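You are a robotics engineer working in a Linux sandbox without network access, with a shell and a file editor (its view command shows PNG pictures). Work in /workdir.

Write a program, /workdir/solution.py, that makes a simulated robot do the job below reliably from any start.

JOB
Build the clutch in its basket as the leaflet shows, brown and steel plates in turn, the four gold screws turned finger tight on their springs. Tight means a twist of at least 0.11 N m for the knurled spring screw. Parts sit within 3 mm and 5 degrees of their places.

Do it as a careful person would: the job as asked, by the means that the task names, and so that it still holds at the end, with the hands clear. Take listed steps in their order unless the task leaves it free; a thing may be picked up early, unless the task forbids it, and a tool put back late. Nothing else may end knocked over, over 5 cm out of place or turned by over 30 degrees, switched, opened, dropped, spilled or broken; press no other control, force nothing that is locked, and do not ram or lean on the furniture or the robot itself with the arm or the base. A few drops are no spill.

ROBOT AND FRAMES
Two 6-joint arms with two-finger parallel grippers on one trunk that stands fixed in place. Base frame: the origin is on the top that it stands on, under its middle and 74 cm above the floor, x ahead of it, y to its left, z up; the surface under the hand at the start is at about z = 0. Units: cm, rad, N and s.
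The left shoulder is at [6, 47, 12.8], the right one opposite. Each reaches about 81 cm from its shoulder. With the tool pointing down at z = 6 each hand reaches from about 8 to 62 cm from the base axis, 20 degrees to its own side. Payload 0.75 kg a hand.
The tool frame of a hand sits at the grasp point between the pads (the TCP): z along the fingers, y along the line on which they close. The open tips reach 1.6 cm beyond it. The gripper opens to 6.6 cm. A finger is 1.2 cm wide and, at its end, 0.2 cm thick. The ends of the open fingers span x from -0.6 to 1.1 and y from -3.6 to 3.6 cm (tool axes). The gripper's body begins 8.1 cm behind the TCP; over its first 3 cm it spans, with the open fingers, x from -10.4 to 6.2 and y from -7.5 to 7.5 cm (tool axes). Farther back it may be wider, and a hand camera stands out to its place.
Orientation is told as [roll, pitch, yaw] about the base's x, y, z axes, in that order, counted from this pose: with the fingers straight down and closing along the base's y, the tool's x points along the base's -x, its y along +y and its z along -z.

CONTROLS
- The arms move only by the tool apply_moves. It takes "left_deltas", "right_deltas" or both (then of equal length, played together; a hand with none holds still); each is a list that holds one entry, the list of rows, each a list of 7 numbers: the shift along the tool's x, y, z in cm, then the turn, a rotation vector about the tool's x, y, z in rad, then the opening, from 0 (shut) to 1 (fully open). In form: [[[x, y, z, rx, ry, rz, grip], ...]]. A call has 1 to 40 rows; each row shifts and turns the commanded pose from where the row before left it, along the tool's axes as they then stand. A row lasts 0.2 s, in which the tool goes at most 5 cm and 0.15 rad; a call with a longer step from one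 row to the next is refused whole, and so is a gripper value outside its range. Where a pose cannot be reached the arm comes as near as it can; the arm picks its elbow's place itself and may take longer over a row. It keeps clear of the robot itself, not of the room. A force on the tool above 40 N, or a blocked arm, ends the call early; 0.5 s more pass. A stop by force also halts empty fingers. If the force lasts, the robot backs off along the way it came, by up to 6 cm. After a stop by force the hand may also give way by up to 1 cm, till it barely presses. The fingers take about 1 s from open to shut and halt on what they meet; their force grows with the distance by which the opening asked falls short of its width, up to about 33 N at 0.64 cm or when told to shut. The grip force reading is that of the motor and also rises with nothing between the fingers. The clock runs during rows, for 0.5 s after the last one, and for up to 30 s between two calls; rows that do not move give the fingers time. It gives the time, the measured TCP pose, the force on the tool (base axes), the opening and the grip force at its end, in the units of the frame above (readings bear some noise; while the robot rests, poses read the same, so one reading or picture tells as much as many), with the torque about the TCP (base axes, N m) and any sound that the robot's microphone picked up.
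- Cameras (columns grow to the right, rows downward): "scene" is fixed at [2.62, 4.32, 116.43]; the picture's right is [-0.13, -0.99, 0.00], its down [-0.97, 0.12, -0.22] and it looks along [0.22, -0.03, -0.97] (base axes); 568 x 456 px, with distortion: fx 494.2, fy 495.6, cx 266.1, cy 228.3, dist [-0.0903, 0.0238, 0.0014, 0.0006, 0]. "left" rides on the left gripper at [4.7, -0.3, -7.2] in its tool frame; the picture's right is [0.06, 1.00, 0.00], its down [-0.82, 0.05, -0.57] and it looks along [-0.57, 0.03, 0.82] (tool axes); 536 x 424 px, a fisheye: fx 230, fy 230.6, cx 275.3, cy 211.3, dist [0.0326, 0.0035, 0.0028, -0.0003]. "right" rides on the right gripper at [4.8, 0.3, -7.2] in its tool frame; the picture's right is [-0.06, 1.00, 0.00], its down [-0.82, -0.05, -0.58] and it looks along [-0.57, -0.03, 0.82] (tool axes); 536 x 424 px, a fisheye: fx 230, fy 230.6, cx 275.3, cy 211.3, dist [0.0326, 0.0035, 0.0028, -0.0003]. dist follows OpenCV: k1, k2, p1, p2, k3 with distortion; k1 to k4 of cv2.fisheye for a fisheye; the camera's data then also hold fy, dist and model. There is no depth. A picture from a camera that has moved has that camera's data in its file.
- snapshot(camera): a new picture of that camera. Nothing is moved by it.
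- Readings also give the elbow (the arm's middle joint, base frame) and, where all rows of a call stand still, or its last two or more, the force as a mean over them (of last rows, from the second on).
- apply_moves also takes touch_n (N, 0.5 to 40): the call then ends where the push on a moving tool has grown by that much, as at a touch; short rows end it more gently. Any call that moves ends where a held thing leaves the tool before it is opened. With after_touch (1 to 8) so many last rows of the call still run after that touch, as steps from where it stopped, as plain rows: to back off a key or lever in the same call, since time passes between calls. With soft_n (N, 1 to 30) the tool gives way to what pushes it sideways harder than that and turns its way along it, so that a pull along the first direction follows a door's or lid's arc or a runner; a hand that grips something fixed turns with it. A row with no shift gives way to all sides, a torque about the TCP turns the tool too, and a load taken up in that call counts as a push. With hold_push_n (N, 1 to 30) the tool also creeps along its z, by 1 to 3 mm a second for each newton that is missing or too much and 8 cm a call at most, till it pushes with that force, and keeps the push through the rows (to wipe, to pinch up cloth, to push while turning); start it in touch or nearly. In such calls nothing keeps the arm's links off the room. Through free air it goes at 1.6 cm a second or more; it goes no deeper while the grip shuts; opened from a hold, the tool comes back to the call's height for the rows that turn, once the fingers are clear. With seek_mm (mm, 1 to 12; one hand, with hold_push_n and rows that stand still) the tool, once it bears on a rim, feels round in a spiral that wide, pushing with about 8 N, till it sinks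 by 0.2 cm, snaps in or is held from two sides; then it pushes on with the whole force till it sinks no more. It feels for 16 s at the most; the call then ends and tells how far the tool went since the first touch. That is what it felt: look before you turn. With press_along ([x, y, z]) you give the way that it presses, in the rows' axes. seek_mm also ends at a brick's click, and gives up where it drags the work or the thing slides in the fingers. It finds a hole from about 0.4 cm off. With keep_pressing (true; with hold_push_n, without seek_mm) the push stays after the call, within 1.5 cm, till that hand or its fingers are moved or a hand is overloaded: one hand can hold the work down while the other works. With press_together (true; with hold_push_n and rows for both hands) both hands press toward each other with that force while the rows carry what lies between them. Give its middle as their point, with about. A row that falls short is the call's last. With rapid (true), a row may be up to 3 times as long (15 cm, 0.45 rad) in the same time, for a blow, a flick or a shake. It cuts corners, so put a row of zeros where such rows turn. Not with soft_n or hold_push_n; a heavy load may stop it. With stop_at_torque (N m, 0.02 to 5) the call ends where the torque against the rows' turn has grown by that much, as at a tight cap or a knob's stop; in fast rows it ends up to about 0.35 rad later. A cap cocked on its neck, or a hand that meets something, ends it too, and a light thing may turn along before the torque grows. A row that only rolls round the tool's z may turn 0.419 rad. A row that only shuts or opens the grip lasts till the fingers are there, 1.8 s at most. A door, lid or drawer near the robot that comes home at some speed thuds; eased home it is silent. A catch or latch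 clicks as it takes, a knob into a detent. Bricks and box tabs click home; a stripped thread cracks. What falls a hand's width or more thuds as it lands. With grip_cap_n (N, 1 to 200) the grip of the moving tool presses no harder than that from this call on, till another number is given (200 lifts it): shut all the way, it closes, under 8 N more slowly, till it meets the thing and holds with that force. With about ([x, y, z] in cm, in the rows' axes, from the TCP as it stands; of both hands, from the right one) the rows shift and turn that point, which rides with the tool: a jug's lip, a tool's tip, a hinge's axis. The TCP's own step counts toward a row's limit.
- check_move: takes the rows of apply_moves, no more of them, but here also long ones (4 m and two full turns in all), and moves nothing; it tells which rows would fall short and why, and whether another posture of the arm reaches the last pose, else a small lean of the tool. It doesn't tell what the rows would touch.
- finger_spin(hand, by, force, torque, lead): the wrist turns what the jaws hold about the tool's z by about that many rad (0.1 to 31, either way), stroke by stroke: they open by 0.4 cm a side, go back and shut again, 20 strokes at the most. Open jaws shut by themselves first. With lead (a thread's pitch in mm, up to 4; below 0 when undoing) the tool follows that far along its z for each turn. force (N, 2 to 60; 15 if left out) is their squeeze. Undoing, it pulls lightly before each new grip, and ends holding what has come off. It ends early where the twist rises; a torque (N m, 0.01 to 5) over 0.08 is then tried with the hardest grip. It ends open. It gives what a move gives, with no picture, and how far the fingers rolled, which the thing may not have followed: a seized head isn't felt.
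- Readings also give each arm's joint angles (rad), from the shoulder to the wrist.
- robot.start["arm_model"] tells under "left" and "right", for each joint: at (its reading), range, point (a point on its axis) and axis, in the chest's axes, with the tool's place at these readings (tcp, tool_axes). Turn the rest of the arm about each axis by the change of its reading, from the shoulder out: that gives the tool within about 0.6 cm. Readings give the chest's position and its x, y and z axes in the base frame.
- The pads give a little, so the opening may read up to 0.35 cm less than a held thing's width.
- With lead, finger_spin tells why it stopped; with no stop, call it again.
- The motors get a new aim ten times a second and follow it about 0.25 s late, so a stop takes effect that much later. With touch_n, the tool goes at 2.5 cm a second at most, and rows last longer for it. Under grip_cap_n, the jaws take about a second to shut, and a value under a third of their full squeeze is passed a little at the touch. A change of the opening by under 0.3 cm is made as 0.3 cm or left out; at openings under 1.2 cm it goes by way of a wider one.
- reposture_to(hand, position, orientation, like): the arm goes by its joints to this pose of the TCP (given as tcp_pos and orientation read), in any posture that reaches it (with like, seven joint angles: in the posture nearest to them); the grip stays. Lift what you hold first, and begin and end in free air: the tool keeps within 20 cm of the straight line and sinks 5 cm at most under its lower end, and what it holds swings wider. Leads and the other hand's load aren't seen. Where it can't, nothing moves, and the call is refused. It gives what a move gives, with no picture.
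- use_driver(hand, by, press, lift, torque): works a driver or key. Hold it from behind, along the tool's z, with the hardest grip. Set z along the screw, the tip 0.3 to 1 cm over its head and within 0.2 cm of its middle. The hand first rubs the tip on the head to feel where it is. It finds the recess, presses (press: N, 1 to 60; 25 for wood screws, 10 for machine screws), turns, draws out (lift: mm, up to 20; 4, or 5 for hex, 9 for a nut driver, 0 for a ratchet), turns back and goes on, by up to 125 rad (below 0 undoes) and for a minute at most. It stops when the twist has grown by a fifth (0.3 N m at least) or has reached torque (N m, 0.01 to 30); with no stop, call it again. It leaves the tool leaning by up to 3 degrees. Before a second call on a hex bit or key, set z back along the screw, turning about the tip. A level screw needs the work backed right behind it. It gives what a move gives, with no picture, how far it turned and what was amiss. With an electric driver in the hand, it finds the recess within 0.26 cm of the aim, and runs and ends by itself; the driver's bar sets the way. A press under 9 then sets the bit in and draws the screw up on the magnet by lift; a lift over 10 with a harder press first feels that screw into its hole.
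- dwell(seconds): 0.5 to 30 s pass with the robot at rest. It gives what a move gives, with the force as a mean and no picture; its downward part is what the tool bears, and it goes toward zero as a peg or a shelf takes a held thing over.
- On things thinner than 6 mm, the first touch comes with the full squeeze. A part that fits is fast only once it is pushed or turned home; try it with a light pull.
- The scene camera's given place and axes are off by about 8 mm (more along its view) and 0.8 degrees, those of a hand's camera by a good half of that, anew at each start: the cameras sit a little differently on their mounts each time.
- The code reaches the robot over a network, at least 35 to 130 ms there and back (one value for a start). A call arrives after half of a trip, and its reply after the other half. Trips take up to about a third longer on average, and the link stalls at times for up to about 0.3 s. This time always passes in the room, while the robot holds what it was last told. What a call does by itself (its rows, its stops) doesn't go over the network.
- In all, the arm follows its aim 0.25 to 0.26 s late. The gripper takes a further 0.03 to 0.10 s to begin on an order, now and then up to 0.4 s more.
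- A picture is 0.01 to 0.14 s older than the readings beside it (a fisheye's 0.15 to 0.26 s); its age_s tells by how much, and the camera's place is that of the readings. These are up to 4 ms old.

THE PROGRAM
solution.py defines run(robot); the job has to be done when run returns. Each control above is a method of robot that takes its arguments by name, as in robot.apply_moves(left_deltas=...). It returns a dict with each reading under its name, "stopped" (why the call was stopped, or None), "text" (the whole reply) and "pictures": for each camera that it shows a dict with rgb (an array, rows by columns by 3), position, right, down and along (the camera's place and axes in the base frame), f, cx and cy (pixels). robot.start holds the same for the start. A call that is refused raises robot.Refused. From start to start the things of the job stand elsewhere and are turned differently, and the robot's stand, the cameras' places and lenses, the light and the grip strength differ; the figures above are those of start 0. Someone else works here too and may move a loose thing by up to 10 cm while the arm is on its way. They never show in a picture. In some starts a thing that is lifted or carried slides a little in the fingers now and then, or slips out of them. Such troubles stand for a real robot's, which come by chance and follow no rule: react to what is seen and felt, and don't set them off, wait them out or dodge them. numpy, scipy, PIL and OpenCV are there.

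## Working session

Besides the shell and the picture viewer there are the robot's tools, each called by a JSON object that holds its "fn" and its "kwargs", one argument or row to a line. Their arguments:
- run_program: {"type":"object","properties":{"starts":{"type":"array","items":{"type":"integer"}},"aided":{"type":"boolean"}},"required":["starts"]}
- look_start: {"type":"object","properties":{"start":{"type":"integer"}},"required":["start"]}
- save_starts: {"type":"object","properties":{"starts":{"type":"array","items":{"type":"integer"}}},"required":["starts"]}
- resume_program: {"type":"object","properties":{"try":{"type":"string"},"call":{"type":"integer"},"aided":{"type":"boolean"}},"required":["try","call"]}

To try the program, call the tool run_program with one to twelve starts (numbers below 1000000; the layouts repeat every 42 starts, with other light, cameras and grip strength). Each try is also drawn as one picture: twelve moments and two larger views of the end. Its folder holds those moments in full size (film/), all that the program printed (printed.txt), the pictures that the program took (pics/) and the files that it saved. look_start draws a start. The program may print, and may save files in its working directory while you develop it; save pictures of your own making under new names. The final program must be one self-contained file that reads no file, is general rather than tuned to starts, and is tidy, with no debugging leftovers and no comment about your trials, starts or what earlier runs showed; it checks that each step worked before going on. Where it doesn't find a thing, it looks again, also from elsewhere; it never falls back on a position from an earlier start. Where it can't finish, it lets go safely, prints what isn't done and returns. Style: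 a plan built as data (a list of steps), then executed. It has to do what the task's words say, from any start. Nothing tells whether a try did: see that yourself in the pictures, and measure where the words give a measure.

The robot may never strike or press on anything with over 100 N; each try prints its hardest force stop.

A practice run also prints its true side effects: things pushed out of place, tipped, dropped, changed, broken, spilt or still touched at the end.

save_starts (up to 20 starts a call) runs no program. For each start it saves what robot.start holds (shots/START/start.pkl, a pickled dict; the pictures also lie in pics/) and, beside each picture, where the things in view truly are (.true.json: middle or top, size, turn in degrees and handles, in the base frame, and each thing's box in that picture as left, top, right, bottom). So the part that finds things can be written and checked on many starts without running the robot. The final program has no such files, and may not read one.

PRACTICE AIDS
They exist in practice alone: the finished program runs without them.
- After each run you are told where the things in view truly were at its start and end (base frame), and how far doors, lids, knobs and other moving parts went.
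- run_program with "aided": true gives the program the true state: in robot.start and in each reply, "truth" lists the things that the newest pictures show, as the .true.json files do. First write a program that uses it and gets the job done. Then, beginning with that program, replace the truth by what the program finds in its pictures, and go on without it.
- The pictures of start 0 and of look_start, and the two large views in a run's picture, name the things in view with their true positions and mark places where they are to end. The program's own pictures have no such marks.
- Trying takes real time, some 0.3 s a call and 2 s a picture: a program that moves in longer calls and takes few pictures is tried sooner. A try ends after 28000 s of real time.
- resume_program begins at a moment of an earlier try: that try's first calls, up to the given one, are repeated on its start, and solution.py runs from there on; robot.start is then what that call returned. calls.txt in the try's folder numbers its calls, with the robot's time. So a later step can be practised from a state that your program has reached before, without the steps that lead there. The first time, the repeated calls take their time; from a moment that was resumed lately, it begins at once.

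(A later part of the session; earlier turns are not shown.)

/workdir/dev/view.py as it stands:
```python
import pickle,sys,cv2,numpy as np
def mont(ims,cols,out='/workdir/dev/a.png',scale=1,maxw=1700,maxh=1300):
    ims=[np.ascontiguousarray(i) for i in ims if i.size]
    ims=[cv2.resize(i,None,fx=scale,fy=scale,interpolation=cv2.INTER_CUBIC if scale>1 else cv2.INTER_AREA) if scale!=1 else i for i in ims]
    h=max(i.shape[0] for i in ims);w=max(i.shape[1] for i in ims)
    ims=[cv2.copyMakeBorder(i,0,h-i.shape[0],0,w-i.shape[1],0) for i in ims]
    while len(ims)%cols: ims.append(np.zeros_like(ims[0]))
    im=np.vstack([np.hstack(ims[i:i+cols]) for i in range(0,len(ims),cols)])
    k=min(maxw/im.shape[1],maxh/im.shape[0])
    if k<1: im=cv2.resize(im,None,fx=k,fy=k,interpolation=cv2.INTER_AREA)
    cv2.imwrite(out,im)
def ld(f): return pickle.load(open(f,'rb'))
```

```bash
cd /workdir; cat src/55_lookout.py; cat src/46_fallen.py
```

```text
# ---------------------------------------------------------------- looking about

class Lookout(Rig):
    """Finds out where the arms truly are and what lies where."""

    def __init__(self, robot, parts):
        super().__init__(robot, parts)
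        self.setbacks, self.lost = 0, []

    def noise(self):
        """Added to costs, so that after a setback another way is tried."""
        return 0.7 * min(self.setbacks, 4) * self.dice.random()

    def use(self, arm):
        self.park(self.other(arm))

    def free_postures(self, arm, poses, room):
        postures = [arm.solve(pose) for pose in poses if arm.strain(pose) < 2.5]
        return [angles for angles, gap in zip(postures, self.room_at(arm, postures)) if gap > room] if postures else []

    def look_from(self, arm, angles):
        self.travel(arm, arm.tool_at(angles))
        if arm.grip < 1:
            arm.set_opening(FULL_OPENING)
        return arm.look()

    def first_views(self):
        yield [arm.look() for arm in self.arms]
        for arm in self.arms:
            self.use(arm)
            for place in lattice((32, 24), np.sign(arm.shoulder[1]) * np.array([0, -10, 12]), [0]).reshape(-1, 3):
                poses = [arm.look_pose(place, arm.bearing(place), slant, 34) for slant in (0.3, 0.5, 0.7)]
                yield [self.look_from(arm, angles) for angles in self.free_postures(arm, poses, 2)[:1]]

    def find_the_clutch(self):
        self.world.keep_out(11, 48)
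        for views in self.first_views():
            fits = [fit for view in views for fit in find_clutch(view)]
            if fits:
                pose = max(fits, key=lambda fit: fit.support).pose
                self.world.clutch = Thing(CLUTCH, shift(*pose[:2, 3], 0) @ yawed(heading(pose)))
                self.world.keep_out(8, pose[0, 3] + 20)
                return
        raise Trouble("the clutch basket is nowhere to be seen")

    def calibrate(self, arm, clutch_known):
        """Look at the clutch from all sides, and learn the arm's errors from where it appears."""
        clutch = self.world.clutch
        middle = carry(clutch.pose, 3 * Z)
        poses = [arm.look_pose(middle, arm.bearing(middle) + turn, slant, distance, aside) for slant in (0.2, 0.45, 0, 0.75, -0.3)
                 for turn in both_ways(0.8, 1.6, 2.5) for distance in (28, 24) for aside in both_ways(0.3)]
        postures = self.free_postures(arm, poses, 4.5)
        views, sightings = [], []
        for angles in varied(postures, 8) + varied(postures[1::2], 8):
            view = self.look_from(arm, angles)
            fit = fit_clutch_roughly(view, clutch.pose)
            if fit.support > 0.68 and fit.count > 200 and abs(difference(clutch.pose, fit.pose)[5]) < 0.4:
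                views.append(view)
                sightings.append(Sighting.of(view, fit))
                clutch.pose, misfit = calibrate(arm, sightings, clutch.pose, clutch_known)
                if len(sightings) >= 8 and misfit < 1.5:
                    break
        else:
            if len(sightings) < 5 or misfit > 3:
                raise Trouble(f"the {arm.side} camera does not show the clutch well enough")
        for view in views:
            view.tool, view.pose = arm.tool_at(view.angles), arm.tool_at(view.angles) @ arm.mount
        arm.white = white_balance(views, clutch)
        if not clutch_known:
            clutch.pose = max((clutch.pose, clutch.pose @ yawed(np.pi / 2)),
                              key=lambda pose: fit_edges(views, outline_of(CLUTCH), pose, [0.1] * 3 + [0.005] * 3, (2, 1.5)).support)

    def survey(self, arm):
        """Pictures that show the arm's part of the table, each place from several sides."""
        cells = lattice(np.arange(1, 72, 3), np.arange(-63, 64, 3), [1]).reshape(-1, 3)
        own, foreign = (np.hypot(*(cells - each.shoulder)[:, :2].T) for each in (arm, self.other(arm)))
        cells = cells[(own > 11) & (own < 70) & (own < foreign + 8)]
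        inward = -np.sign(arm.shoulder[1])
        poses = [frame(hand_axes(inward * bearing + turn, slant), arm.shoulder * [1, 1, 0] + rot(inward * bearing * Z) @ [reach, 0, height])
                 for bearing in np.arange(-0.7, 1.5, 0.3) for reach, height in ((18, 22), (28, 22), (38, 22), (47, 19), (42, 32))
                 for turn in both_ways(0.9, 1.8) for slant in (0.15, 0.5)]
        postures = self.free_postures(arm, poses, 3)
        eye, worth = arm.look(), []
        for angles in postures:
            eye.tool, eye.pose = arm.tool_at(angles), arm.tool_at(angles) @ arm.mount
            distance = np.linalg.norm(cells - eye.eye, axis=1)
            worth.append(eye.sees(cells) * ramp(distance, 52, 32) * ramp(eye.eye[2] / distance, 0.45, 0.7))
        lack, chosen = np.full(len(cells), 2.6), []
        while len(chosen) < 11:
            gains = np.minimum(worth, lack) @ lack
            gains[chosen] = 0
            if gains.max() < 0.04 * len(cells):
                break
            chosen.append(int(gains.argmax()))
            lack = np.maximum(lack - worth[chosen[-1]], 0)
        return [self.look_from(arm, angles) for angles in varied([postures[k] for k in chosen], len(chosen))]

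    def by_range(self, point):
        return sorted(self.arms, key=lambda arm: arm.range_to(point))

    def close_views(self, thing, arm, count=2, distance=None):
        """Pictures of a thing from close by and from different sides."""
        self.use(arm)
        near = distance or (17 if isinstance(thing.shape, SmallPart) else 23)
        options = []
        for turn, slant, farther in lattice(np.linspace(-np.pi, np.pi, 12, endpoint=False), (0.15, 0.4, 0.65, 0.9), (0, 4, 9)).reshape(-1, 3):
            pose = arm.look_pose(thing.core, arm.bearing(thing.core) + turn, slant, near + farther)
            cost = arm.strain(pose) + 0.2 * farther + 2 * abs(slant - 0.4) + 0.2 * abs(turn) + self.noise()
            if np.isfinite(cost):
                options.append((cost, arm.solve(pose), (pose @ arm.mount)[:3, 3]))
        rooms = self.room_at(arm, [angles for _, angles, _ in options]) if options else []
        options = [(cost + 6 * self.veiled(thing, eye), angles, unit(eye - thing.core))
                   for (cost, angles, eye), room in zip(options, rooms) if room > 2.5]
        views = []
        while options and len(views) < count:
            _, angles, side = min(options, key=lambda option: option[0])
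            views.append(self.look_from(arm, angles))
            options = [(cost + 12 * max(0, 0.6 - np.linalg.norm(other - side)), later, other) for cost, later, other in options if later is not angles]
        return views

    def veiled(self, thing, eye):
        """How much of a thing is hidden from eye; a plate that is seen edge on counts as hidden."""
        edge_on = isinstance(thing.shape, Plate) * ramp(abs(unit(eye - thing.core) @ thing.pose[:3, 2]), 0.75, 0.3)
        return edge_on + np.mean(~unhidden(eye, thing.rims, self.world.besides(thing)))

    def views_round(self, thing, count, distance=None):
        """Close views from both arms, as far as they reach."""
        near, far = self.by_range(thing.core)
        views = self.close_views(thing, far, count // 2, distance) if far.range_to(thing.core) < 72 else []
        return views + self.close_views(thing, near, count - len(views), distance)

    def note_parts(self, views, low, high, parts, heights=()):
        """Add to the loose things those missing parts that the pictures show."""
        world = self.world
        charts = [Chart(views, low, high, z) for z in (1.3, 0.3, 2.2, *heights)]
        for part in parts:
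            world.loose += find_parts(views, part, charts, world.things, world.missing(part), world.mirages[part])

    def look_over(self):
        """Calibrate both arms and find everything on the table."""
        world, views = self.world, []
        self.find_the_clutch()
        for rank, arm in enumerate(self.by_range(world.clutch.pose[:3, 3])):
            self.use(arm)
            self.calibrate(arm, rank > 0)
            views += self.survey(arm)
        for shape, z in ((LEAFLET, 0.3), (REST, 1.3), (RACK, 2.2)):
            world.fixtures += find_fixtures(views, shape, Chart(views, *TABLE, z), world.standing)
        if any(thing.shape is LEAFLET for thing in world.fixtures):
            world.forbidden.pop()
        self.note_parts(views, *TABLE, PARTS)

    def search(self, part):
        """Look the whole table over again for a part."""
        views = []
        for arm in self.arms:
            self.use(arm)
            views += self.survey(arm)
        self.note_parts(views, *TABLE, [part])
        self.world.mirages[part].clear()

    def search_near(self, part, place):
        """Look for a part that has gone from a place. By the clutch it may stand high, so the hands keep above that."""
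        world, low, high = self.world, place[:2] - 19, place[:2] + 19
        world.forbidden.append(Thing(Shape(Tube(12, 0, 10.5)), world.clutch.pose))
        try:
            views = self.views_round(Thing(part, shift(*place[:2], 2)), 6, 25)
        finally:
            world.forbidden.pop()
        if views and isinstance(part, Plate):
            pose, score = find_fallen(views, part, low, high, world.things)
            if score > part.least_score:
                return world.loose.append(Thing(part, pose))
        if views:
            self.note_parts(views, low, high, [part], np.arange(3.3, 11, 1.1) if isinstance(part, SmallPart) else ())

    def find_again(self, part, place):
        """Search round a place, then the whole table, then round the clutch; tells whether the part is found."""
        lacking = self.world.missing(part)
        self.search_near(part, place)
        if self.world.missing(part) == lacking:
            self.search(part)
        if self.world.missing(part) == lacking:
            self.search_near(part, self.world.clutch.pose[:3, 3])
        return self.world.missing(part) < lacking

    def examine(self, thing):
        """Measure a loose thing's pose from close by."""
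        part, others = thing.shape, self.world.besides(thing)
        views = self.close_views(thing, self.by_range(thing.core)[0])
        if not views:
            raise Trouble(f"the {part.name} cannot be looked at")
        pose, score = locate(views, part, thing.pose, others)
        if 0.3 < score < (0.84 if part is SCREW else 0.72):
            pose, score = locate(self.views_round(Thing(part, pose), 4) or views, part, pose, others)
        if score < 0.55 - 0.02 * min(self.setbacks, 6) or is_taken(Thing(part, pose), others):
            self.world.loose.remove(thing)
            self.world.mirages[part].append(frame(at=thing.core))
            self.lost.append(thing)
            raise Trouble(f"the {part.name} is not where it was")
        thing.pose = pose
# ---------------------------------------------------------------- finding a plate that has fallen onto other things

LEVELS = np.arange(0, 12, 0.1)


def relief(things, floor):
    """How high the things stand over points of the table."""
    heights = np.zeros(floor.shape[:-1], np.float32)
    for thing in things:
        near = np.linalg.norm((floor - thing.pose[:3, 3])[..., :2], axis=-1) < thing.shape.size
        columns = carry(inverse(thing.pose), floor[near][:, None] + LEVELS[:, None] * Z)
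        heights[near] = np.maximum(heights[near], (thing.shape.inside(columns) * LEVELS).max(1))
    return heights


def resting_states(part, low, high, things):
    """The ways in which a plate can lie on the things: its place (x, y, z) and its lean (about x and y)."""
    cell, reach = 0.35, 19
    floor = lattice(np.arange(low[0], high[0], cell), np.arange(low[1], high[1], cell), [0])[:, :, 0]
    middles = floor[reach:-reach, reach:-reach]
    windows = np.lib.stride_tricks.sliding_window_view(relief(things, floor), middles.shape[:2])
    underside = lattice(*2 * [np.arange(-6.3, 6.4, 0.45)], [0]).reshape(-1, 3)
    underside = underside[part.distance(underside) < 0.08]
    leans = lattice(*2 * [0.08 * np.arange(-17, 18)], [0])[:, :, 0]
    heights = np.empty(leans.shape[:2] + middles.shape[:2], np.float32)
    for index in np.ndindex(leans.shape[:2]):
        offsets = (underside @ rot(leans[index]).T).astype(np.float32)
        rows, columns = np.rint(offsets[:, :2] / cell).astype(int).T + reach
        heights[index] = (windows[rows, columns] - offsets[:, 2, None, None]).max(0)
    steady = (heights < ndimage.minimum_filter(heights, (3, 3, 1, 1)) + 0.05) & (np.linalg.norm(leans, axis=2) < 1.3)[..., None, None]
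    a, b, i, j = np.nonzero(steady)
    return np.c_[middles[i, j, :2], heights[a, b, i, j], leans[a, b, :2]]


class Evidence:
    """For each cell of a space, how much the pictures agree on an edge and on a plate's colour there."""

    def __init__(self, views, part, low, high, others):
        self.origin, layers = np.r_[low, 0], []
        for z in np.arange(0, LEVELS[-1], Chart.CELL):
            chart = Chart(views, low, high, z)
            taken = sum(other.distance(chart.points) < 0.4 for other in others if isinstance(other.shape, Plate) and abs(other.core[2] - z) < 3)
            layers.append(np.stack([chart.of(sharp), chart.of(part.colours[0])], -1) * np.equal(taken, 0)[..., None])
        self.cells = np.stack(layers, 2).astype(np.float32)
        self.marks = np.vstack([arc(radius, part.solids[0].high, 24).points for radius, *_ in part.circles])
        self.weights = np.repeat(np.array(part.circles)[:, 1:] * [1, 0.5], 24, 0) / 24

    def rate(self, states):
        scores = []
        for batch in np.array_split(states, 1 + len(states) // 4000):
            points = self.marks @ Rotation.from_rotvec(np.c_[batch[:, 3:], np.zeros(len(batch))]).as_matrix().transpose(0, 2, 1) + batch[:, None, :3]
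            cells = np.clip(np.rint((points - self.origin) / Chart.CELL).astype(int), 0, np.subtract(self.cells.shape[:3], 1))
            scores.append((self.cells[cells[..., 0], cells[..., 1], cells[..., 2]] * self.weights).sum((1, 2)))
        return np.concatenate(scores)

    def climb(self, states):
        """Shake the states, keeping what gets better; gives the best of them, the best first."""
        dice, scores = np.random.default_rng(0), self.rate(states)
        for count, spread in ((4000, 0.25), (1200, 0.15), (400, 0.08)):
            best = np.argsort(-scores)[:count]
            states, scores = states[best], scores[best]
            for _ in range(25):
                trials = states + spread * dice.normal(size=states.shape) * [1, 1, 1, 0.2, 0.2]
                rated = self.rate(trials)
                states, scores = np.where((rated > scores)[:, None], trials, states), np.maximum(rated, scores)
        return states[np.argsort(-scores)]


def find_fallen(views, part, low, high, others):
    """The likeliest pose of a plate that lies anyhow on the other things, and its score."""
    tried, results = [], []
    for state in Evidence(views, part, low, high, others).climb(resting_states(part, low, high, others)):
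        if len(tried) < 8 and all(np.linalg.norm((state - earlier) * [1, 1, 1, 5, 5]) > 1 for earlier in tried):
            tried.append(state)
            results.append(polished(views, part, frame(rot([*state[3:], 0]), state[:3]), others))
    return max((result for result in results if not is_taken(Thing(part, result[0]), others)), key=lambda result: result[1], default=(None, 0))
```

```bash
cd /workdir; cat src/30_arm.py | sed -n 60,307p
```

```text
        left = (rot(waist * first) @ rot(lift * second) @ rot(bend * third)).T @ motion[:3, :3]
        fifth = np.arccos(np.clip(-twist @ left @ roll, -1, 1)) - np.arccos(-twist @ roll)
        fifth *= np.sign(angle_about(pitch, -twist, roll))
        fourth = angle_about(twist, rot(pitch * fifth) @ roll, left @ roll)
        sixth = angle_about(roll, pitch, (rot(twist * fourth) @ rot(pitch * fifth)).T @ left @ pitch)
        return wrapped(self.rest + np.array([first, second, third, fourth, fifth, sixth]))


class Arm:
    """One arm: where its hand truly is, and how to bring it somewhere in spite of the joints' friction."""
    ERROR_SIZES = np.r_[0.03, 0.012, 0.012, 0.06, 0.05, 0.06, 2.0, 2.0, 0.3, 0.008, 0.008, 0.008, 0.06, 0.06, 0.08, 0.004, 0.004, 0.004]

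    def __init__(self, robot, side):
        self.robot, self.side = robot, side
        start = robot.start
        chest = frame(squared_up(np.array(start["chest axes"], float).T), start["chest position"])
        self.linkage = Linkage(start["arm_model"][side], chest)
        self.set_errors(np.zeros(18))
        self.note(start)
        self.aim, self.trim, self.anchored = self.angles, np.zeros(6), False
        self.grip = 1.0
        self.white = np.ones(3)
        self.load = self.held = self.grasped = None
        self.attempts = 0
        self.mount = camera_mount(start["pictures"][side], self.linkage.tool(self.angles), self.opening)

    def set_errors(self, errors):
        """Offsets of the joints' readings, of the arm's foot and of the fingers."""
        self.errors = errors
        foot = frame(at=self.linkage.points[0])
        self.foot = foot @ nudge(errors[6:12]) @ inverse(foot)
        self.hand = nudge(errors[12:])

    def reading(self, name):
        return np.array(self.reply[f"{self.side}_{name}"], float)

    def note(self, reply):
        """Take in a reply; the tool's pose tells the joint angles more finely than their own readings."""
        self.reply = reply
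        coarse = self.reading("joint angles")[JOINTS]
        fine = self.linkage.solve(frame(Rotation.from_euler("xyz", self.reading("orientation")).as_matrix() @ DOWN, self.reading("tcp_pos")))
        self.angles = fine if fine is not None and np.abs(fine - coarse).max() < 0.03 else coarse
        self.opening = float(self.reading("grip_width"))

    def tool_at(self, angles):
        return self.foot @ self.linkage.tool(angles + self.errors[:6]) @ self.hand

    @property
    def tool(self):
        return self.tool_at(self.angles)

    @property
    def shoulder(self):
        return carry(self.foot, self.linkage.points[1])

    def bearing(self, point):
        return np.arctan2(*(point[:2] - self.shoulder[:2])[::-1])

    def range_to(self, point):
        return np.hypot(*(point[:2] - self.shoulder[:2]))

    def hull(self, angles):
        """Forearm, hand and load as balls."""
        hand = fingers(max(self.opening, self.grip * FULL_OPENING), ROUGH_FINGER) + HAND_BODY
        if self.load:
            hand += self.load.shape.hull.moved(self.held)
        return hand.moved(self.tool_at(angles)) + Balls.at(self.linkage.forearm(angles), 4.5).moved(self.foot)

    def solve(self, pose, least_bend=0.47):
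        """The joints' readings at a true tool pose, or None where the arm cannot work well; stretched out, it follows badly."""
        angles = self.linkage.solve(inverse(self.foot) @ pose @ inverse(self.hand))
        if angles is None:
            return None
        angles = wrapped(angles - self.errors[:6])
        low, high = self.linkage.limits.T
        fits = np.all((angles > low + 0.06) & (angles < high - 0.06)) and angles[2] > least_bend and angles[4] > 0.25
        return angles if fits else None

    def strain(self, pose):
        """How awkward a tool pose is for the arm; infinite where it is out of reach."""
        angles = self.solve(pose)
        if angles is None:
            return np.inf
        _, lift, bend, twist, pitch, roll = angles
        near_ends = [0.9 - bend, 5 * (0.7 - bend), bend - 2.4, 0.7 - pitch, pitch - 1.95, abs(roll) - 2.6, abs(twist) - 2.5, -1.4 - lift]
        return 12 * np.sum(np.maximum(near_ends, 0) ** 2) + 0.25 * twist ** 2 + 0.04 * roll ** 2

    def look(self):
        view = View(self.robot.snapshot(camera=self.side)["pictures"][self.side], self.tool @ self.mount, self.white)
        view.angles = self.angles
        mask_hand(view, self.tool, self.opening)
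        return view

    def look_pose(self, target, azimuth, slant, distance, aside=0.0):
        """The tool pose that has a point in the free part of the picture."""
        axes = hand_axes(azimuth, slant)
        return frame(axes, target - axes @ (self.mount[:3, 3] + distance * unit(np.array([-0.12, aside, 1]))))

    def send(self, rows, **options):
        self.note(self.robot.apply_moves(**{self.side + "_deltas": [[[*map(float, row), self.grip] for row in rows]]}, **options))
        self.anchored &= not self.reply["stopped"]
        return self.reply["stopped"]

    def anchor(self):
        """Name the commanded pose outright after a stop or a long way; rows only add to it, and their errors add up."""
        if self.anchored:
            return
        self.aim, self.trim = self.angles + self.linkage.lags(self.angles)[0], np.zeros(6)
        pose = self.linkage.tool(self.aim)
        orientation = Rotation.from_matrix(pose[:3, :3] @ DOWN).as_euler("xyz")
        try:
            self.note(self.robot.reposture_to(hand=self.side, position=pose[:3, 3].tolist(), orientation=orientation.tolist(),
                                              like=np.insert(self.aim, 2, 0).tolist()))
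            self.anchored = not self.reply["stopped"]
        except self.robot.Refused:
            pass

    def play(self, aims, pause=2, **options):
        """Command a series of joint angles, one row each."""
        poses = [self.linkage.tool(angles) for angles in (self.aim, *aims)]
        rows = [difference(a, b) for a, b in zip(poses, poses[1:])] + [np.zeros(6)] * pause
        for first in range(0, len(rows), 40):
            stopped = self.send(rows[first:first + 40], **options)
            if stopped:
                raise Stopped(f"the {self.side} arm was stopped: {stopped}")
        self.aim = aims[-1]

    def follow(self, path, pace=4.0):
        """Go through joint postures, leading each joint by its sag and its friction; pace is in cm a row."""
        self.anchor()
        aims, last = [self.aim], self.angles
        for angles in path:
            sag, friction = self.linkage.lags(angles)
            lead = friction * np.sign(angles - last) * (np.abs(angles - last) > 0.0006)
            taken_up = last + self.linkage.lags(last)[0] + self.trim + lead
            if np.abs(taken_up - aims[-1]).max() > 0.004 and np.abs(angles - last).max() > 0.02:
                aims += self.spaced(aims[-1], taken_up, 4.0)
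            aims += self.spaced(aims[-1], angles + sag + self.trim + lead, pace)
            began, last = last, angles
        self.anchored &= np.abs(last - self.angles).max() < 0.3
        self.play(aims[1:])
        lag = self.aim - self.angles - sag
        if np.abs(lag).max() > 0.08:
            self.anchored = False
            if self.miss(self.tool_at(path[-1])) > 1.5:
                raise Stopped(f"the {self.side} arm fell short of its aim")
        moved = (self.angles - began) * np.sign(lead) > 0.002
        trim = np.where(moved, 0.6 * self.trim + 0.4 * (lag - lead), np.clip(self.trim, lag - friction, lag + friction))
        self.trim = np.clip(trim, -MOST_TRIM, MOST_TRIM)

    def relax(self):
        """Aim at where the arm is, so that it pushes on nothing."""
        self.trim = np.zeros(6)
        self.follow([self.angles])

    def spaced(self, a, b, pace):
        rough = [self.linkage.tool(a + (b - a) * share) for share in np.linspace(0, 1, 7)]
        steps = np.array([difference(p, q) for p, q in zip(rough, rough[1:])])
        longest = max(np.linalg.norm(steps[:, :3], axis=1).max() / pace, np.linalg.norm(steps[:, 3:], axis=1).max() / min(0.13, 0.06 * pace))
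        count = max(1, int(np.ceil(6 * longest)))
        return [a + (b - a) * (k + 1) / count for k in range(count)]

    def line_to(self, pose):
        """Postures along the straight way to a pose, or None where a part of it is out of reach."""
        start = self.tool
        step = difference(start, pose)
        count = int(np.ceil(max(np.linalg.norm(step[:3]) / 1.5, np.linalg.norm(step[3:]) / 0.12, 1e-3)))
        path = [self.solve(blend(start, pose, (k + 1) / count), min(0.35, self.angles[2] - 0.1)) for k in range(count)]
        if any(angles is None for angles in path) or np.abs(np.diff([self.angles, *path], axis=0)).max() > 0.8:
            return None
        return path

    @staticmethod
    def adjusted(angles, joints, misses):
        """A posture in which some joints are turned so that misses(angles) become least."""
        angles = angles.copy()
        for _ in range(3):
            miss = misses(angles)
            slopes = np.stack([(misses(angles + step) - miss) / 1e-5 for step in 1e-5 * np.eye(6)[joints]], 1)
            angles[joints] -= np.linalg.solve(slopes.T @ slopes + np.eye(len(joints)), slopes.T @ miss)
        return angles

    def creep_to(self, pose, point):
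        """A short way by shoulder and wrist alone, which is truer; None where it would tilt the tool too much."""
        axis = self.held[:3, 2] if self.load and self.load.shape.folds else Z

        def misses(angles):
            tool = self.tool_at(angles)
            return np.r_[carry(tool, point) - carry(pose, point), 5 * difference(pose, tool)[3:] @ axis]

        angles = self.adjusted(self.angles, SMOOTH_JOINTS, misses)
        tilt = np.linalg.norm(difference(pose, self.tool_at(angles))[3:])
        return [angles] if tilt < 0.028 and np.linalg.norm(misses(angles)) < 0.02 else None

    def miss(self, pose, points=TIP, height=0.5):
        """How far points of the tool are from their places in a pose; height is what their height counts."""
        off = np.atleast_2d(carry(self.tool, points) - carry(pose, points))
        tilt = np.linalg.norm(difference(pose, self.tool)[3:])
        return np.hypot(np.hypot(off[:, 0], off[:, 1]).max(), height * off[:, 2].mean()) + 5 * max(0.0, tilt - 0.032)

    def move(self, pose, within=0.3, tries=3, pace=2.0, points=TIP, height=0.5):
        """Go straight to a pose and correct until the readings show it; tells whether they do."""
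        for attempt in range(tries):
            if self.miss(pose, points, height) <= within:
                return True
            path = (self.miss(pose, points, 1) < 1.2 and self.creep_to(pose, np.atleast_2d(points).mean(0))) or self.line_to(pose)
            if path is None:
                raise Trouble(f"the {self.side} arm cannot reach a pose")
            self.follow(path, pace if attempt == 0 else 0.5)
        return self.miss(pose, points, height) <= within

    def press(self, force, **options):
        """Feel downward until the hand pushes with a force, then ease off."""
        self.send([np.zeros(6)] * 4, hold_push_n=force, press_along=(-self.tool[2, :3]).tolist(), **options)
        self.anchored = False
        self.anchor()

    def wind(self, by, place, **options):
        """Roll the hand by its wrist alone, the finger tips about a place; gives the torque that remains against it."""
        self.anchor()
        axis = self.linkage.tool(self.angles)[:3, 2]
        rolled = self.angles + np.outer(np.linspace(0, by, 2 + int(abs(by) / 0.41))[1:], self.linkage.roll_sense * np.eye(6)[5])
        postures = [self.adjusted(start, WRIST_JOINTS, lambda angles: (carry(self.tool_at(angles), TIP) - place)[:2]) for start in rolled]
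        try:
            self.play([angles + self.linkage.lags(angles)[0] + self.trim for angles in postures], pause=0, rapid=True, **options)
        except Stopped:
            if not self.resisted:
                raise
        return -np.sign(by) * self.reading("torque") @ axis

    @property
    def resisted(self):
        return "torque grew" in (self.reply["stopped"] or "")

    def set_opening(self, width, **options):
        self.grip = float(np.clip(width / FULL_OPENING, 0, 1))
        self.send([np.zeros(6)], **options)

    def shut(self, squeeze):
        self.set_opening(0, grip_cap_n=squeeze)
        self.send([np.zeros(6)] * 2)

    def let_go(self, by):
        with suppress(Stopped):
            self.relax()
        self.set_opening(self.opening + by)
        self.load = self.held = self.grasped = None
        self.send([np.zeros(6)] * 2)
```

```bash
cd /workdir; cat dev/xl.py dev/xexp.py dev/xbase.py dev/xdrop.py dev/build.py dev/sub.py; cat dev/t37.py dev/t32.py
```

```text
# ---- dev logging hooks
import os,traceback,copy
LOG=open('log.txt','w',buffering=1);META=[];CUR={}
def log(*a): print(f'[{len(REC.log)+CUR.get("off",0)} v{len(META)-1}]',*a,file=LOG)
def hook(cls,name,after=None,before=None):
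    f=getattr(cls,name)
    def g(s,*a,**k):
        pre=before(s,*a,**k) if before else None
        r=f(s,*a,**k)
        if after: after(s,r,pre,*a,**k)
        return r
    setattr(cls,name,g)
def s6(d): return '('+' '.join(f'{x:.1f}' for x in d[:3]*10)+' mm|'+' '.join(f'{x:.1f}' for x in np.degrees(d[3:]))+')'
def TW():
    B=CUR['B'];c=B.world.clutch.pose;c=c@yawed(wrapped(heading(c),np.pi/2)-heading(c))
    if 'O' not in CUR:
        import json;s=int(os.getcwd().split('start')[-1].split('/')[0].split('_')[0])%42;T={}
        for cam in['scene','left','right']:
            for t in json.load(open(f'/workdir/shots/{s}/pics/000_{cam}.true.json'))['things']: T[t['name'],tuple(t['centre'])]=t
        br=[t['centre'] for t in T.values() if 'brown' in t['name']];CUR['O']=shift(-min(t[0] for t in br)-4.5,19-min(t[1] for t in br),0)
    return c@CUR['O']
def vs_truth(part,pose):
    T=truths(part) if REC.truth else []
    if not T: return ''
    m=HEIGHT[part]/2*Z;W=TW();t=min(T,key=lambda t:np.linalg.norm(carry(W,t['centre'])-carry(pose,m)))
    return f"truth err {np.round((carry(pose,m)-carry(W,t['centre']))*10,1)} tilt {t['tilt']}/{np.degrees(lean(pose)):.0f} yaw {t['yaw']:.0f}"
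def _view(s,v,pre):
    B=CUR.get('B')
    META.append(dict(call=len(REC.log)-1,side=s.side,pose=v.pose,tool=v.tool,angles=v.angles,white=s.white,opening=s.opening,held=s.held,load=s.load and s.load.shape.name,truth=REC.truth,
        things=B and [(getattr(t.shape,'name',type(t.shape).__name__),t.pose.copy(),t in B.world.built) for t in B.world.things]));v.index=len(META)-1
hook(Arm,'look',_view)
FITS=[]
_fe=fit_edges
def fit_edges(*a,**k):
    f=_fe(*a,**k);FITS.append(f);del FITS[:-40];return f
_rf=refit
RF=[]
def refit(view,thing,*a):
    f=_rf(view,thing,*a);RF.append(f);META[view.index].setdefault('fits',[]).append((thing.shape.name,thing.pose,f.pose,f.support));return f
_lo=locate
def locate(views,part,guess,others,finely=True):
    r=_lo(views,part,guess,others,finely)
    if finely: log('locate',part.name,np.round(carry(r[0],part.core),1),'score %.2f'%r[1],vs_truth(part,r[0]));META[-1]['located']=(part.name,r[0])
    return r
_ff=find_fallen
def find_fallen(views,part,low,high,others):
    r=_ff(views,part,low,high,others);META[-1]['fallen']=(part.name,[v.index for v in views],low,high,r)
    log('fallen',part.name,len(views),'views','score %.2f'%r[1],*([] if r[0] is None else [np.round(carry(inverse(CUR['B'].world.clutch.pose)@r[0],part.core),1),vs_truth(part,r[0])]))
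    return r
def clr(*a,**k): RF.clear()
def sups(): return (' '.join(f'{f.support:.2f}' for f in RF) if len(RF)<9 else f'[{len(RF)}] max {max(f.support for f in RF):.2f}')+f' n{RF[0].count}'
hook(Lookout,'note_parts',lambda s,r,p,*a:log('loose',[(t.shape.name[:6],*np.round(t.core,1).tolist()) for t in s.world.loose if t.shape in a[3]],'fixtures',[type(t.shape).__name__ for t in s.world.fixtures[3:]]))
hook(Handler,'spot',lambda s,r,p,arm,t,*d:log('spot',s6(difference(p,t.pose)),sups(),vs_truth(t.shape,t.pose)),lambda s,arm,t,*d:(clr(),t.pose)[1])
hook(Handler,'grasp',lambda s,r,p,t,k:log('grasp',k.arm.side,'w',k.arm.opening,'of',round(k.grip.width,2),'miss',s6(difference(t.pose@k.pose,k.arm.tool))))
hook(Handler,'check_hold',lambda s,r,p,arm,v:log('hold',s6(difference(inverse(p)@frame(at=PAD),inverse(arm.held)@frame(at=PAD))),'w',arm.opening,sups(),vs_truth(arm.load.shape,arm.tool@arm.held)),lambda s,arm,v:(clr(),arm.held)[1])
hook(Handler,'pick',None,lambda s,t,k:log('PICK',t.shape.name,k.arm.side,np.round(t.core,1),'slope %.2f'%slope(t.pose@k.pose),'upper',k.grip.upper,'table',k.grip.on_table,'open',round(k.opening,1)))
hook(Handler,'hand_over',None,lambda s,g,p,k:log('HAND OVER at',np.round(p[:3,3]),'axis',np.round(p[:3,2],1)))
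hook(Handler,'put_down',None,lambda s,a,p:log('PUT DOWN at',np.round(p[:3,3],1),'lean %.2f'%lean(p)))
def _sc(s,r,p,v,*m):
    META[v.index]['clutch']=r;CUR['c']=r;a=[a for a in s.arms if a.load]
    log(' clutch',s6(difference(s.world.clutch.pose,r)),'%.2f/%.2f n%d'%(FITS[-2].support,FITS[-1].support,FITS[-1].count),*(['part at',s6(difference(r@CUR['step'].at(0),a[0].tool@a[0].held))] if a else []))
hook(Fitter,'sight_clutch',lambda s,r,p,v,*m,**k:_sc(s,r,p,v))
hook(Fitter,'insert',None,lambda s,a,st,turn:(CUR.update(turn=turn),log('INSERT',a.side,'slope %.2f'%slope(st.at(0)@turn@inverse(a.held)))))
hook(Fitter,'lower',lambda s,r,*a:log('lowered',r))
hook(Fitter,'settled',lambda s,r,p,v,st,least:log('settled',r is not None and s6(difference(st.at(st.seat[2]),r)),sups(),r is not None and vs_truth(st.part,s.world.clutch.pose@r)),clr)
hook(Arm,'press',lambda s,r,p,*a,**k:log('press',s6(difference(p,s.tool)),REC.log[-2][2]['stopped'] and REC.log[-2][2]['stopped'][28:70]),lambda s,*a,**k:s.tool)
def _yaw(arm):
    S=[t for t in truths(SCREW) if t['centre'][2]>8] if REC.truth else []
    return min(S,key=lambda t:np.linalg.norm(carry(TW(),t['centre'])-carry(arm.tool,TIP)))['yaw'] if S else 0
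hook(Tightener,'stroke',lambda s,r,p,arm,pose,*a,**k:log('stroke made %d res %d tw %.2f'%(np.degrees(r[0]),r[1],r[2]),'turned',int((p-_yaw(arm)+40)%360-40),'gf',max(l[2][arm.side+'_gripper_force'] for l in REC.log[-4:]),'off',np.round((carry(arm.tool,TIP)-carry(pose,TIP))*10,1),arm.reply.get('sound') or ''),lambda s,arm,*a,**k:_yaw(arm))
hook(Arm,'anchor',lambda s,r,p:p[0] or (s.anchored and np.abs(carry(s.tool,TIP)-p[1]).max()<.15) or log('anchor',s.side,s.anchored,'moved',np.round((carry(s.tool,TIP)-p[1])*10,1)),lambda s:(s.anchored,carry(s.tool,TIP)))
def _mv(s,r,p,pose,within=.3,tries=3,*a,**k):
    if tries>1: MOVES.append((within,tries,len(REC.log)-p,r))
MOVES=[]
hook(Arm,'move',_mv,lambda *a,**k:len(REC.log))
hook(Planner,'route',lambda s,r,p,*a:log('route',round(r[0],1),r[1] and r[1].__name__))
def _co(s,step):
    CUR['step']=step;n=len(REC.log)+CUR.get('off',0);log('=====',step.name,'t',REC.t,'cpu',round(_time.process_time()))
    save_state(f'state{PLAN.index(step):02d}_{n}.pkl',s)
hook(Builder,'carry_out',None,_co)
_T=Trouble.__init__
def _ti(s,m): _T(s,m);log('TROUBLE',m,'in',[f.name for f in traceback.extract_stack()[-6:-1]],sups() if RF else '')
Trouble.__init__=_ti
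_bi=Builder.__init__
def _b(s,*a): _bi(s,*a);CUR['B']=s
Builder.__init__=_b
_run0=run
def run(robot):
    try:
        if RESUME:
            f,last=RESUME;f=__import__('glob').glob(f'/workdir/runs/{f}*')[0];B=CUR['B']=load_state(f,robot);k=int(f.split('state')[1][:2]);CUR['off']=int(f.split('_')[-1][:-4])
            for a in B.arms: a.note(robot.start)
            try:
                for step in PLAN[k:last]: B.carry_out(step)
            except Trouble as t: print('STOP',t)
            B.clear_hands()
        else: _run0(robot)
    finally:
        pickle.dump(META,open('meta.pkl','wb'));log('END t',REC.t,'moves',len(MOVES),'calls/move %.2f'%np.mean([m[2] for m in MOVES]),'missed',sum(not m[3] for m in MOVES));print('t',REC.t,'MB',__import__('resource').getrusage(0).ru_maxrss//1024)
RESUME=None
KIND={'brown':BROWN,'steel':STEEL,'press':PRESSURE_PLATE,'clutc':LIFTER,'green':SPRING,'knurl':SCREW}
HEIGHT={BROWN:.3,STEEL:.2,PRESSURE_PLATE:2.6,LIFTER:3.4,SPRING:2.4,SCREW:.25}
def truths(kind,T=None): return [t for t in (T or REC.truth) if KIND.get(t['name'][:5]) is kind]
def tpose(t,W):
    k=KIND[t['name'][:5]];c=np.array(t['centre'],float)
    R=rot(np.radians(t['yaw'])*Z)@rot(np.radians(t['tilt'])*X)
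    return W@frame(R,c)@shift(0,0,-HEIGHT[k]/2)
def six(d): return f"{d[:3]*10} mm {np.degrees(d[3:])} deg"
import pickle
VIEWS={}
def keep(name,v): VIEWS[name]=v; return v
def dump():
    pickle.dump({k:dict(v.__dict__,rgb=v.rgb.astype(np.float16),clear=v.clear>0,layers={}) for k,v in VIEWS.items()},open('views.pkl','wb'))
def truth_to_world(robot,clutch):
    br=[t['centre'] for t in robot.start['truth'] if 'brown' in t['name']]
    return clutch@shift(-min(t[0] for t in br)-4.5,19-min(t[1] for t in br),0)
class _P(pickle.Pickler):
    def persistent_id(s,o):
        if type(o).__name__ in('Recorder','Replay','Fake'): return ('robot',)
        if isinstance(o,type) and 'Refus' in o.__name__: return ('g','Trouble')
        if isinstance(o,type) and globals().get(o.__name__) is o and o.__module__==Arm.__module__: return ('g',o.__name__)
        if isinstance(o,Shape):
            for k,v in globals().items():
                if v is o: return ('g',k)
def save_state(name,obj):
    with open(name,'wb') as f: _P(f).dump(obj)
def load_state(name,robot):
    class U(pickle.Unpickler):
        def persistent_load(s,p): return robot if p[0]=='robot' else globals()[p[1]]
    return U(open(name,'rb')).load()
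# ---- dev: forced drops on the way to the clutch
DROPS={0:3,1:4,6:3};ONLY=[0,1,6];FAR=11
_ins=Fitter.insert
_dice=np.random.default_rng(int(os.getcwd().split('start')[-1].split('/')[0].split('_')[0])+int(os.getcwd().split('/')[-1][:3] if os.getcwd().split('/')[-1][:3].isdigit() else 0))
def _drop(s,arm,step,turn):
    k=ALL.index(step)
    if DROPS.get(k,0)<=0:
        if k==6 and ONLY: s.put_aside(arm);raise SystemError
        return _ins(s,arm,step,turn)
    DROPS[k]-=1;s.use(arm);s.setbacks=0
    goal=s.world.clutch.pose@step.at(step.over)@turn
    for _ in range(50):
        d=FAR*_dice.random()**1.3;a=arm.bearing(goal[:3,3])+np.pi+_dice.normal()*1.0
        pose=shift(d*np.cos(a),d*np.sin(a),0)@goal@yawed(_dice.normal()*.06*d)
        if arm.strain(pose@inverse(arm.held))<6: break
    s.travel(arm,pose@inverse(arm.held));log('DROP',step.part.name,'off %.1f'%d)
    arm.set_opening(arm.opening+1.2);arm.send([np.zeros(6)]*3);arm.move(shift(0,0,1)@arm.tool,1e-3,1) if arm.solve(shift(0,0,1)@arm.tool) is not None else 0;arm.set_opening(0)
    raise Stopped('forced drop')
Fitter.insert=_drop
ALL=list(PLAN)
def run(robot):
    B=Builder(robot,[s.part for s in PLAN if isinstance(s,Insert)])
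    try:
        B.look_over()
        for k in ONLY or range(len(PLAN)): B.carry_out(PLAN[k])
    except Trouble as t: print('STOP',t)
    except SystemError: pass
    finally:
        pickle.dump(META,open('meta.pkl','wb'));B.clear_hands()
import sys,glob
parts=[open(f).read().strip('\n') for f in sorted(glob.glob('/workdir/src/*.py'))]
args=sys.argv[1:]
if args!=['final']:
    parts+=[open(f'/workdir/dev/{a}.py').read() for a in args]+[open('/workdir/dev/rec.py').read()]
open('/workdir/solution.py','w').write('\n\n\n'.join(parts)+'\n')
compile(open('/workdir/solution.py').read(),'solution','exec')
def sub(f,a,b):
    f='/workdir/'+f;s=open(f).read();assert s.count(a)==1,(f,s.count(a),a);open(f,'w').write(s.replace(a,b))
import glob,re,collections
import numpy as np
rows=[]
for f in sorted(glob.glob('/workdir/runs/0[234]*/log.txt')):
    if int(f.split('/')[3][:3])<24: continue
    L=open(f).read().split('\n');step=''
    for i,l in enumerate(L):
        if '=====' in l: step=l.split('===== ')[1].split(' t ')[0]
        if step.endswith('plate') and 'lowered True' in l and 'part at' in L[i-1]:
            p=[float(x) for x in re.findall(r'-?\d+\.\d*',L[i-1].split('part at')[1])]
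            rest=[]
            for x in L[i+1:]:
                if '=====' in x or 'PICK' in x: break
                rest.append(x)
            ok=not any('TROUBLE' in x for x in rest)
            g=[x for x in L[:i] if '] grasp' in x]
            rows.append((f.split('/')[3],step,step.split()[-2],p,ok,g[-1].split('of ')[1].split()[0] if g else '', [x for x in L[:i] if 'INSERT' in x][-1].split('] ')[1]))
for k in('brown','steel','pressure'):
    R=[r for r in rows if r[2]==k];h=np.array([r[3][2] for r in R])
    print(k,len(R),'hist',np.histogram(h,[55,62,64,66,68,70,72,74,76,80])[0],'widths',collections.Counter((r[5],r[3][2]>68.5,r[3][2]>71) for r in R))
for r in rows:
    if not r[4]: print(r)
from lib import *
import os
OLD=len(sys.argv)>1 and sys.argv[1]=='old'
if OLD:
    def strain(self, pose):
        angles = self.solve(pose,0.4)
        if angles is None: return np.inf
        _, lift, bend, twist, pitch, roll = angles
        return 12 * np.sum(np.maximum([0.9 - bend, bend - 2.4, 0.7 - pitch, pitch - 1.95, abs(roll) - 2.6, abs(twist) - 2.5, -1.4 - lift], 0) ** 2) + 0.25 * twist ** 2 + 0.04 * roll ** 2
    Arm.strain=strain;Arm.solve.__defaults__=(0.4,)
for name in sys.argv[2:]:
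  for f in sorted(glob.glob('/workdir/runs/%s/state*'%name)):
    k=int(f.split('state')[1][:2])+(int(name[:3])<38);st=PLAN[k]
    if not isinstance(st,Insert): continue
    B=load_state(f,None);B.setbacks=0;B.world.forbidden=B.world.forbidden[:1]
    T=[t for t in B.world.loose if t.shape is st.part]
    if not T: continue
    th=min(T,key=lambda t:apart(t.pose,B.world.clutch.pose)+30*len(B.riders(t)));t0=time.time();c,kind,take=B.route(st,th)
    s=''
    if take:
        s='%s pick bend %.2f slope %.2f'%(take.arm.side,take.arm.solve(th.pose@take.pose)[2],slope(th.pose@take.pose))
        arm,g=take.arm,take.grip
        if kind.__name__=='hand_to_hand': arm=B.other(arm);g=B.final_grips(arm,st)[0][1]
        if kind.__name__!='by_the_table':
            pc,turn=B.placing(arm,st,g.pose,g.width);tool=lambda z:B.world.clutch.pose@st.at(z)@turn@g.pose
            s+=' | place %.1f bend %.2f over %.2f slope %.2f'%(pc,arm.solve(tool(st.entry))[2],arm.solve(tool(st.over))[2],slope(tool(0)))
    print(name[9:],st.name[:14],round(c,1),kind and kind.__name__,s,'%.0fs'%(time.time()-t0))
```

```bash
cd /workdir/dev; python t37.py | cut -c1-260; cat rec.py | head -60
```

```text
brown 161 hist [  0   1   5  26 103  20   6   0   0] widths Counter({('1.97', True, False): 76, ('1.97', False, False): 72, ('1.97', True, True): 13})
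steel 109 hist [ 0  0  5 16 48 14 22  4  0] widths Counter({('1.17', True, True): 26, ('1.17', False, False): 25, ('1.17', True, False): 24, ('1.55', True, False): 18, ('1.55', False, False): 12, ('1.55', True, True): 4})
pressure 52 hist [15 25  3  1  6  2  0  0  0] widths Counter({('2.58', False, False): 44, ('2.58', True, False): 7, ('2.58', True, True): 1})
('027_start19', 'second brown plate', 'brown', [-0.5, 0.2, 73.2, -1.0, -0.5, 0.3], False, '1.97', 'INSERT left slope 0.17')
('030_start11', 'second brown plate', 'brown', [0.1, -0.7, 73.0, 0.8, -0.6, -0.2], False, '1.97', 'INSERT left slope 0.05')
('031_start20', 'first steel plate', 'steel', [0.3, 0.2, 73.5, 1.2, 0.8, -0.5], False, '1.17', 'INSERT left slope 0.14')
('031_start20', 'first steel plate', 'steel', [-0.3, 0.4, 73.5, 0.7, 0.0, 0.1], False, '1.17', 'INSERT right slope 0.20')
('031_start20', 'first steel plate', 'steel', [0.3, 0.7, 74.1, 0.0, 0.8, -0.5], False, '1.17', 'INSERT right slope 0.04')
('031_start20', 'first steel plate', 'steel', [0.5, 0.3, 73.0, -0.5, 0.1, 0.2], False, '1.17', 'INSERT right slope 0.20')
# ---- dev recorder
import pickle as _pk, time as _time
class Recorder:
    def __init__(s,robot):
        s._r=robot; s.start=robot.start; s.Refused=robot.Refused; s.log=[]; s.truth=robot.start.get('truth'); s.t=0
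    @staticmethod
    def pack(r):
        r=dict(r)
        if r.get('pictures'):
            r['pictures']={k:{**p,'rgb':cv2.imencode('.png',p['rgb'])[1]} for k,p in r['pictures'].items()}
        return r
    def __getattr__(s,name):
        def call(**kw):
            try: r=getattr(s._r,name)(**kw)
            except s.Refused as e:
                s.log.append((name,kw,str(e))); raise
            s.log.append((name,kw,s.pack(r))); s.t=r.get('t',s.t)
            if r.get('truth'): s.truth=r['truth']
            return r
        return call
    def save(s): _pk.dump((s.pack(s.start),s.log),open('rec.pkl','wb'))
_run=run
def run(robot):
    global REC
    np.set_printoptions(precision=2,suppress=True,linewidth=170)
    REC=r=Recorder(robot)
    try: _run(r)
    finally: r.save(); print('calls',len(r.log),'pics',sum(l[0]=='snapshot' for l in r.log),'cpu',round(_time.process_time()))
```

```bash
cd /workdir/dev; cat t33.py; python t33.py | cut -c1-200 | tail -40; cat lib.py
```

```text
import glob,re
rows=[]
for f in sorted(glob.glob('/workdir/runs/0[34]*/log.txt')):
    if int(f.split('/')[3][:3])<32: continue
    L=open(f).read().split('\n');step=''
    for i,l in enumerate(L):
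        if '=====' in l: step=l.split('===== ')[1].split(' t ')[0]
        if step.startswith('screw') and 'lowered' in l and 'part at' in L[i-1] and 'truth err' in L[i-2]:
            p=[float(x) for x in re.findall(r'-?\d+\.\d*',L[i-1].split('part at')[1])]
            cl=[float(x) for x in re.findall(r'-?\d+\.\d*',L[i-1].split('clutch')[1])][:3]
            e=[float(x) for x in re.findall(r'-?\d+\.\d*',L[i-2].split('truth err')[1].split(']')[0])]
            rows.append((f.split('/')[3],step,'True' in l,p,e[2],p[2]+cl[2]-e[2]))
import numpy as np
print(len(rows),sum(not r[2] for r in rows))
for r in rows:
    if not r[2] or r[5]>100.0: print(r[0],r[1],r[2],r[3],'err',r[4],'true %.1f'%r[5])
h=np.array([r[3][2] for r in rows if r[2]]);print(np.percentile(h,[0,5,25,50,75,95,100]))
h=np.array([r[5] for r in rows if r[2]]);print(np.percentile(h,[0,5,25,50,75,95,100]))
h=np.array([r[4] for r in rows]);print(np.percentile(h,[0,5,25,50,75,95,100]))
163 7
036_start221 screw 4 False [2.4, -1.5, 100.2, -0.4, 1.1, -1.2] err 0.3 true 98.3
036_start221 screw 4 False [3.3, -0.9, 100.4, -2.5, -0.6, 0.5] err -0.2 true 98.6
036_start733 screw 1 False [4.7, -10.0, 97.0, -22.2, -14.5, 2.1] err 1.2 true 95.9
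037_start1224 screw 1 False [1.8, -2.6, 97.3, -2.7, -1.1, -0.1] err -1.6 true 98.7
040_start60 screw 4 False [-0.0, 0.0, 100.7, -0.6, 0.3, -0.7] err 2.0 true 98.8
040_start60 screw 4 False [-0.0, 0.1, 101.3, 0.1, 0.6, -0.7] err 2.5 true 98.9
040_start60 screw 4 False [0.2, 0.0, 101.5, -0.2, 0.8, -0.5] err 2.6 true 98.9
[ 97.     97.875  98.5    99.1    99.5   100.025 100.5  ]
[98.5 98.7 98.7 98.8 98.8 98.9 99.8]
[-2.3  -1.29 -0.5   0.1   0.5   1.2   2.6 ]
import glob,pickle,sys,json,time
sys.path.insert(0,'/workdir/dev')
from view import mont,ld
for _f in sorted(glob.glob('/workdir/src/*.py')): exec(compile(open(_f).read(),_f,'exec'),globals())
np.set_printoptions(precision=3,suppress=True,linewidth=160)
def read_tool(r,h): return frame(Rotation.from_euler('xyz',r[h+'_orientation']).as_matrix()@np.diag([-1.,1,-1]),r[h+'_tcp_pos'])
def read_cam(p): return frame(squared_up(np.array([p['right'],p['down'],p['along']]).T),p['position'])
def overlay(v,pts,sc=3,pad=12,gam=.8,cols=((0,255,0),(255,0,255),(0,255,255),(255,255,0))):
    im=cv2.resize((255*np.clip(v.rgb[:,:,::-1]/255.,0,1)**gam).astype(np.uint8),None,fx=sc,fy=sc,interpolation=cv2.INTER_CUBIC)
    if not isinstance(pts,list): pts=[pts]
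    al=[]
    for k,P in enumerate(pts):
        if not len(P): continue
        uv=v.project(P);al.append(uv)
        for p in (uv+.5)*sc-.5: cv2.circle(im,tuple(np.round(p).astype(int)),1,cols[k%len(cols)],-1)
    if pad is None or not al: return im[::-1,::-1]
    uv=np.vstack(al);a=np.maximum((uv.min(0)-pad)*sc,0).astype(int);b=((uv.max(0)+pad)*sc).astype(int)
    return im[a[1]:b[1],a[0]:b[0]][::-1,::-1]
def unpack(r):
    if isinstance(r,str): return r
    r=dict(r)
    if r.get('pictures'): r['pictures']={k:{**p,'rgb':cv2.imdecode(p['rgb'],-1)} for k,p in r['pictures'].items()}
    return r
class EndOfReplay(BaseException): pass
class Replay:
    class Refused(Exception): pass
    def __init__(s,d,stop=None):
        d=sorted(glob.glob(f'/workdir/runs/{d}*'))[0] if '/' not in d else d
        st,s.log=ld(d+'/rec.pkl'); s.start=unpack(st); s.i=0; s.stop=stop; s.truth=s.start.get('truth'); s.t=0; s.dir=d
    def __getattr__(s,name):
        def call(**kw):
            if s.i>=len(s.log) or s.i==s.stop: raise EndOfReplay()
            n,k,r=s.log[s.i]
            if n!=name or (k.keys()!=kw.keys()) or k.get('camera')!=kw.get('camera'): raise EndOfReplay(f'diverged at {s.i}: {n} vs {name}')
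            s.i+=1
            if isinstance(r,str): raise s.Refused(r)
            s.t=r.get('t',s.t)
            if r.get('truth'): s.truth=r['truth']
            return unpack(r)
        return call
def bgr(v,gam=.8): return (255*np.clip(v.rgb[::-1,::-1,::-1]/255.,0,1)**gam).astype(np.uint8)
def load_views(d):
    out={}
    for k,x in ld(sorted(glob.glob(f'/workdir/runs/{d}*'))[0]+'/views.pkl').items():
        v=View.__new__(View);v.__dict__.update(x);v.layers={};v.rgb=v.rgb.astype(np.float32);v.clear=v.field=v.clear.astype(np.float32);v.opening=0;out[k]=v
    return out
def ortho(v,x0,x1,y0,y1,z,res=.05,gam=.8):
    g=np.stack(np.meshgrid(np.arange(x1,x0,-res),np.arange(y1,y0,-res),[z],indexing='ij'),-1)[:,:,0]
    im=v.sample(v.rgb,v.project(g),cv2.INTER_CUBIC);return (255*np.clip(im[:,:,::-1]/255.,0,1)**gam).astype(np.uint8)
exec(open('/workdir/dev/xbase.py').read());exec(open('/workdir/dev/xexp.py').read())
NAMED={p.name:p for p in PARTS};NAMED.update(Clutch=CLUTCH,Rest=REST,Rack=RACK,Leaflet=LEAFLET)
class Run:
    def __init__(s,d):
        s.dir=sorted(glob.glob(f'/workdir/runs/{d}*'))[0];s.meta=ld(s.dir+'/meta.pkl');s.start,s.log=ld(s.dir+'/rec.pkl')
        from truth import things
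        s.s=int(s.dir.split('start')[1].split('_')[0])%42;br=[t['centre'] for t in things(s.s) if 'brown' in t['name']]
        c=[p for n,p,_ in s.meta[-1]['things'] if n=='Clutch'][0];s.clutch=c;c=c@yawed(wrapped(heading(c),np.pi/2)-heading(c));s.W=c@shift(-min(t[0] for t in br)-4.5,19-min(t[1] for t in br),0)
    def view(s,i):
        m=s.meta[i];r=s.log[m['call']][2] if m['call']>=0 and s.log[m['call']][0]=='snapshot' else s.start
        v=View(unpack(r)['pictures'][m['side']],m['pose'],m['white']);v.tool,v.angles=m['tool'],m['angles'];mask_hand(v,v.tool,m['opening']);v.m=m;v.index=i;return v
    def things(s,i,built=None): return [Thing(NAMED[n],p) for n,p,b in s.meta[i]['things'] if n in NAMED and built in(None,b)]
    def truth(s,i,part,near):
        T=truths(part,s.meta[i]['truth']);t=min(T,key=lambda t:np.linalg.norm(carry(s.W,t['centre'])-near));return carry(s.W,t['centre']),t
def pts(v,part,pose,others=()): return np.vstack([carry(pose,e.points) for e,_ in outline_of(part,others)(v,pose)])
def crop(v,centre,P,half=45,sc=4,gam=.7,mask=False):
    im=overlay(v,P,sc,None,gam)[::-1,::-1]
    if mask: im=im.copy();im[...,2][cv2.resize(v.clear,None,fx=sc,fy=sc)<.5]+=40
    c=(v.project(centre)*sc).astype(int);h=half*sc
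    im=cv2.copyMakeBorder(np.ascontiguousarray(im),h,h,h,h,0);return im[c[1]:c[1]+2*h,c[0]:c[0]+2*h][::-1,::-1]
```

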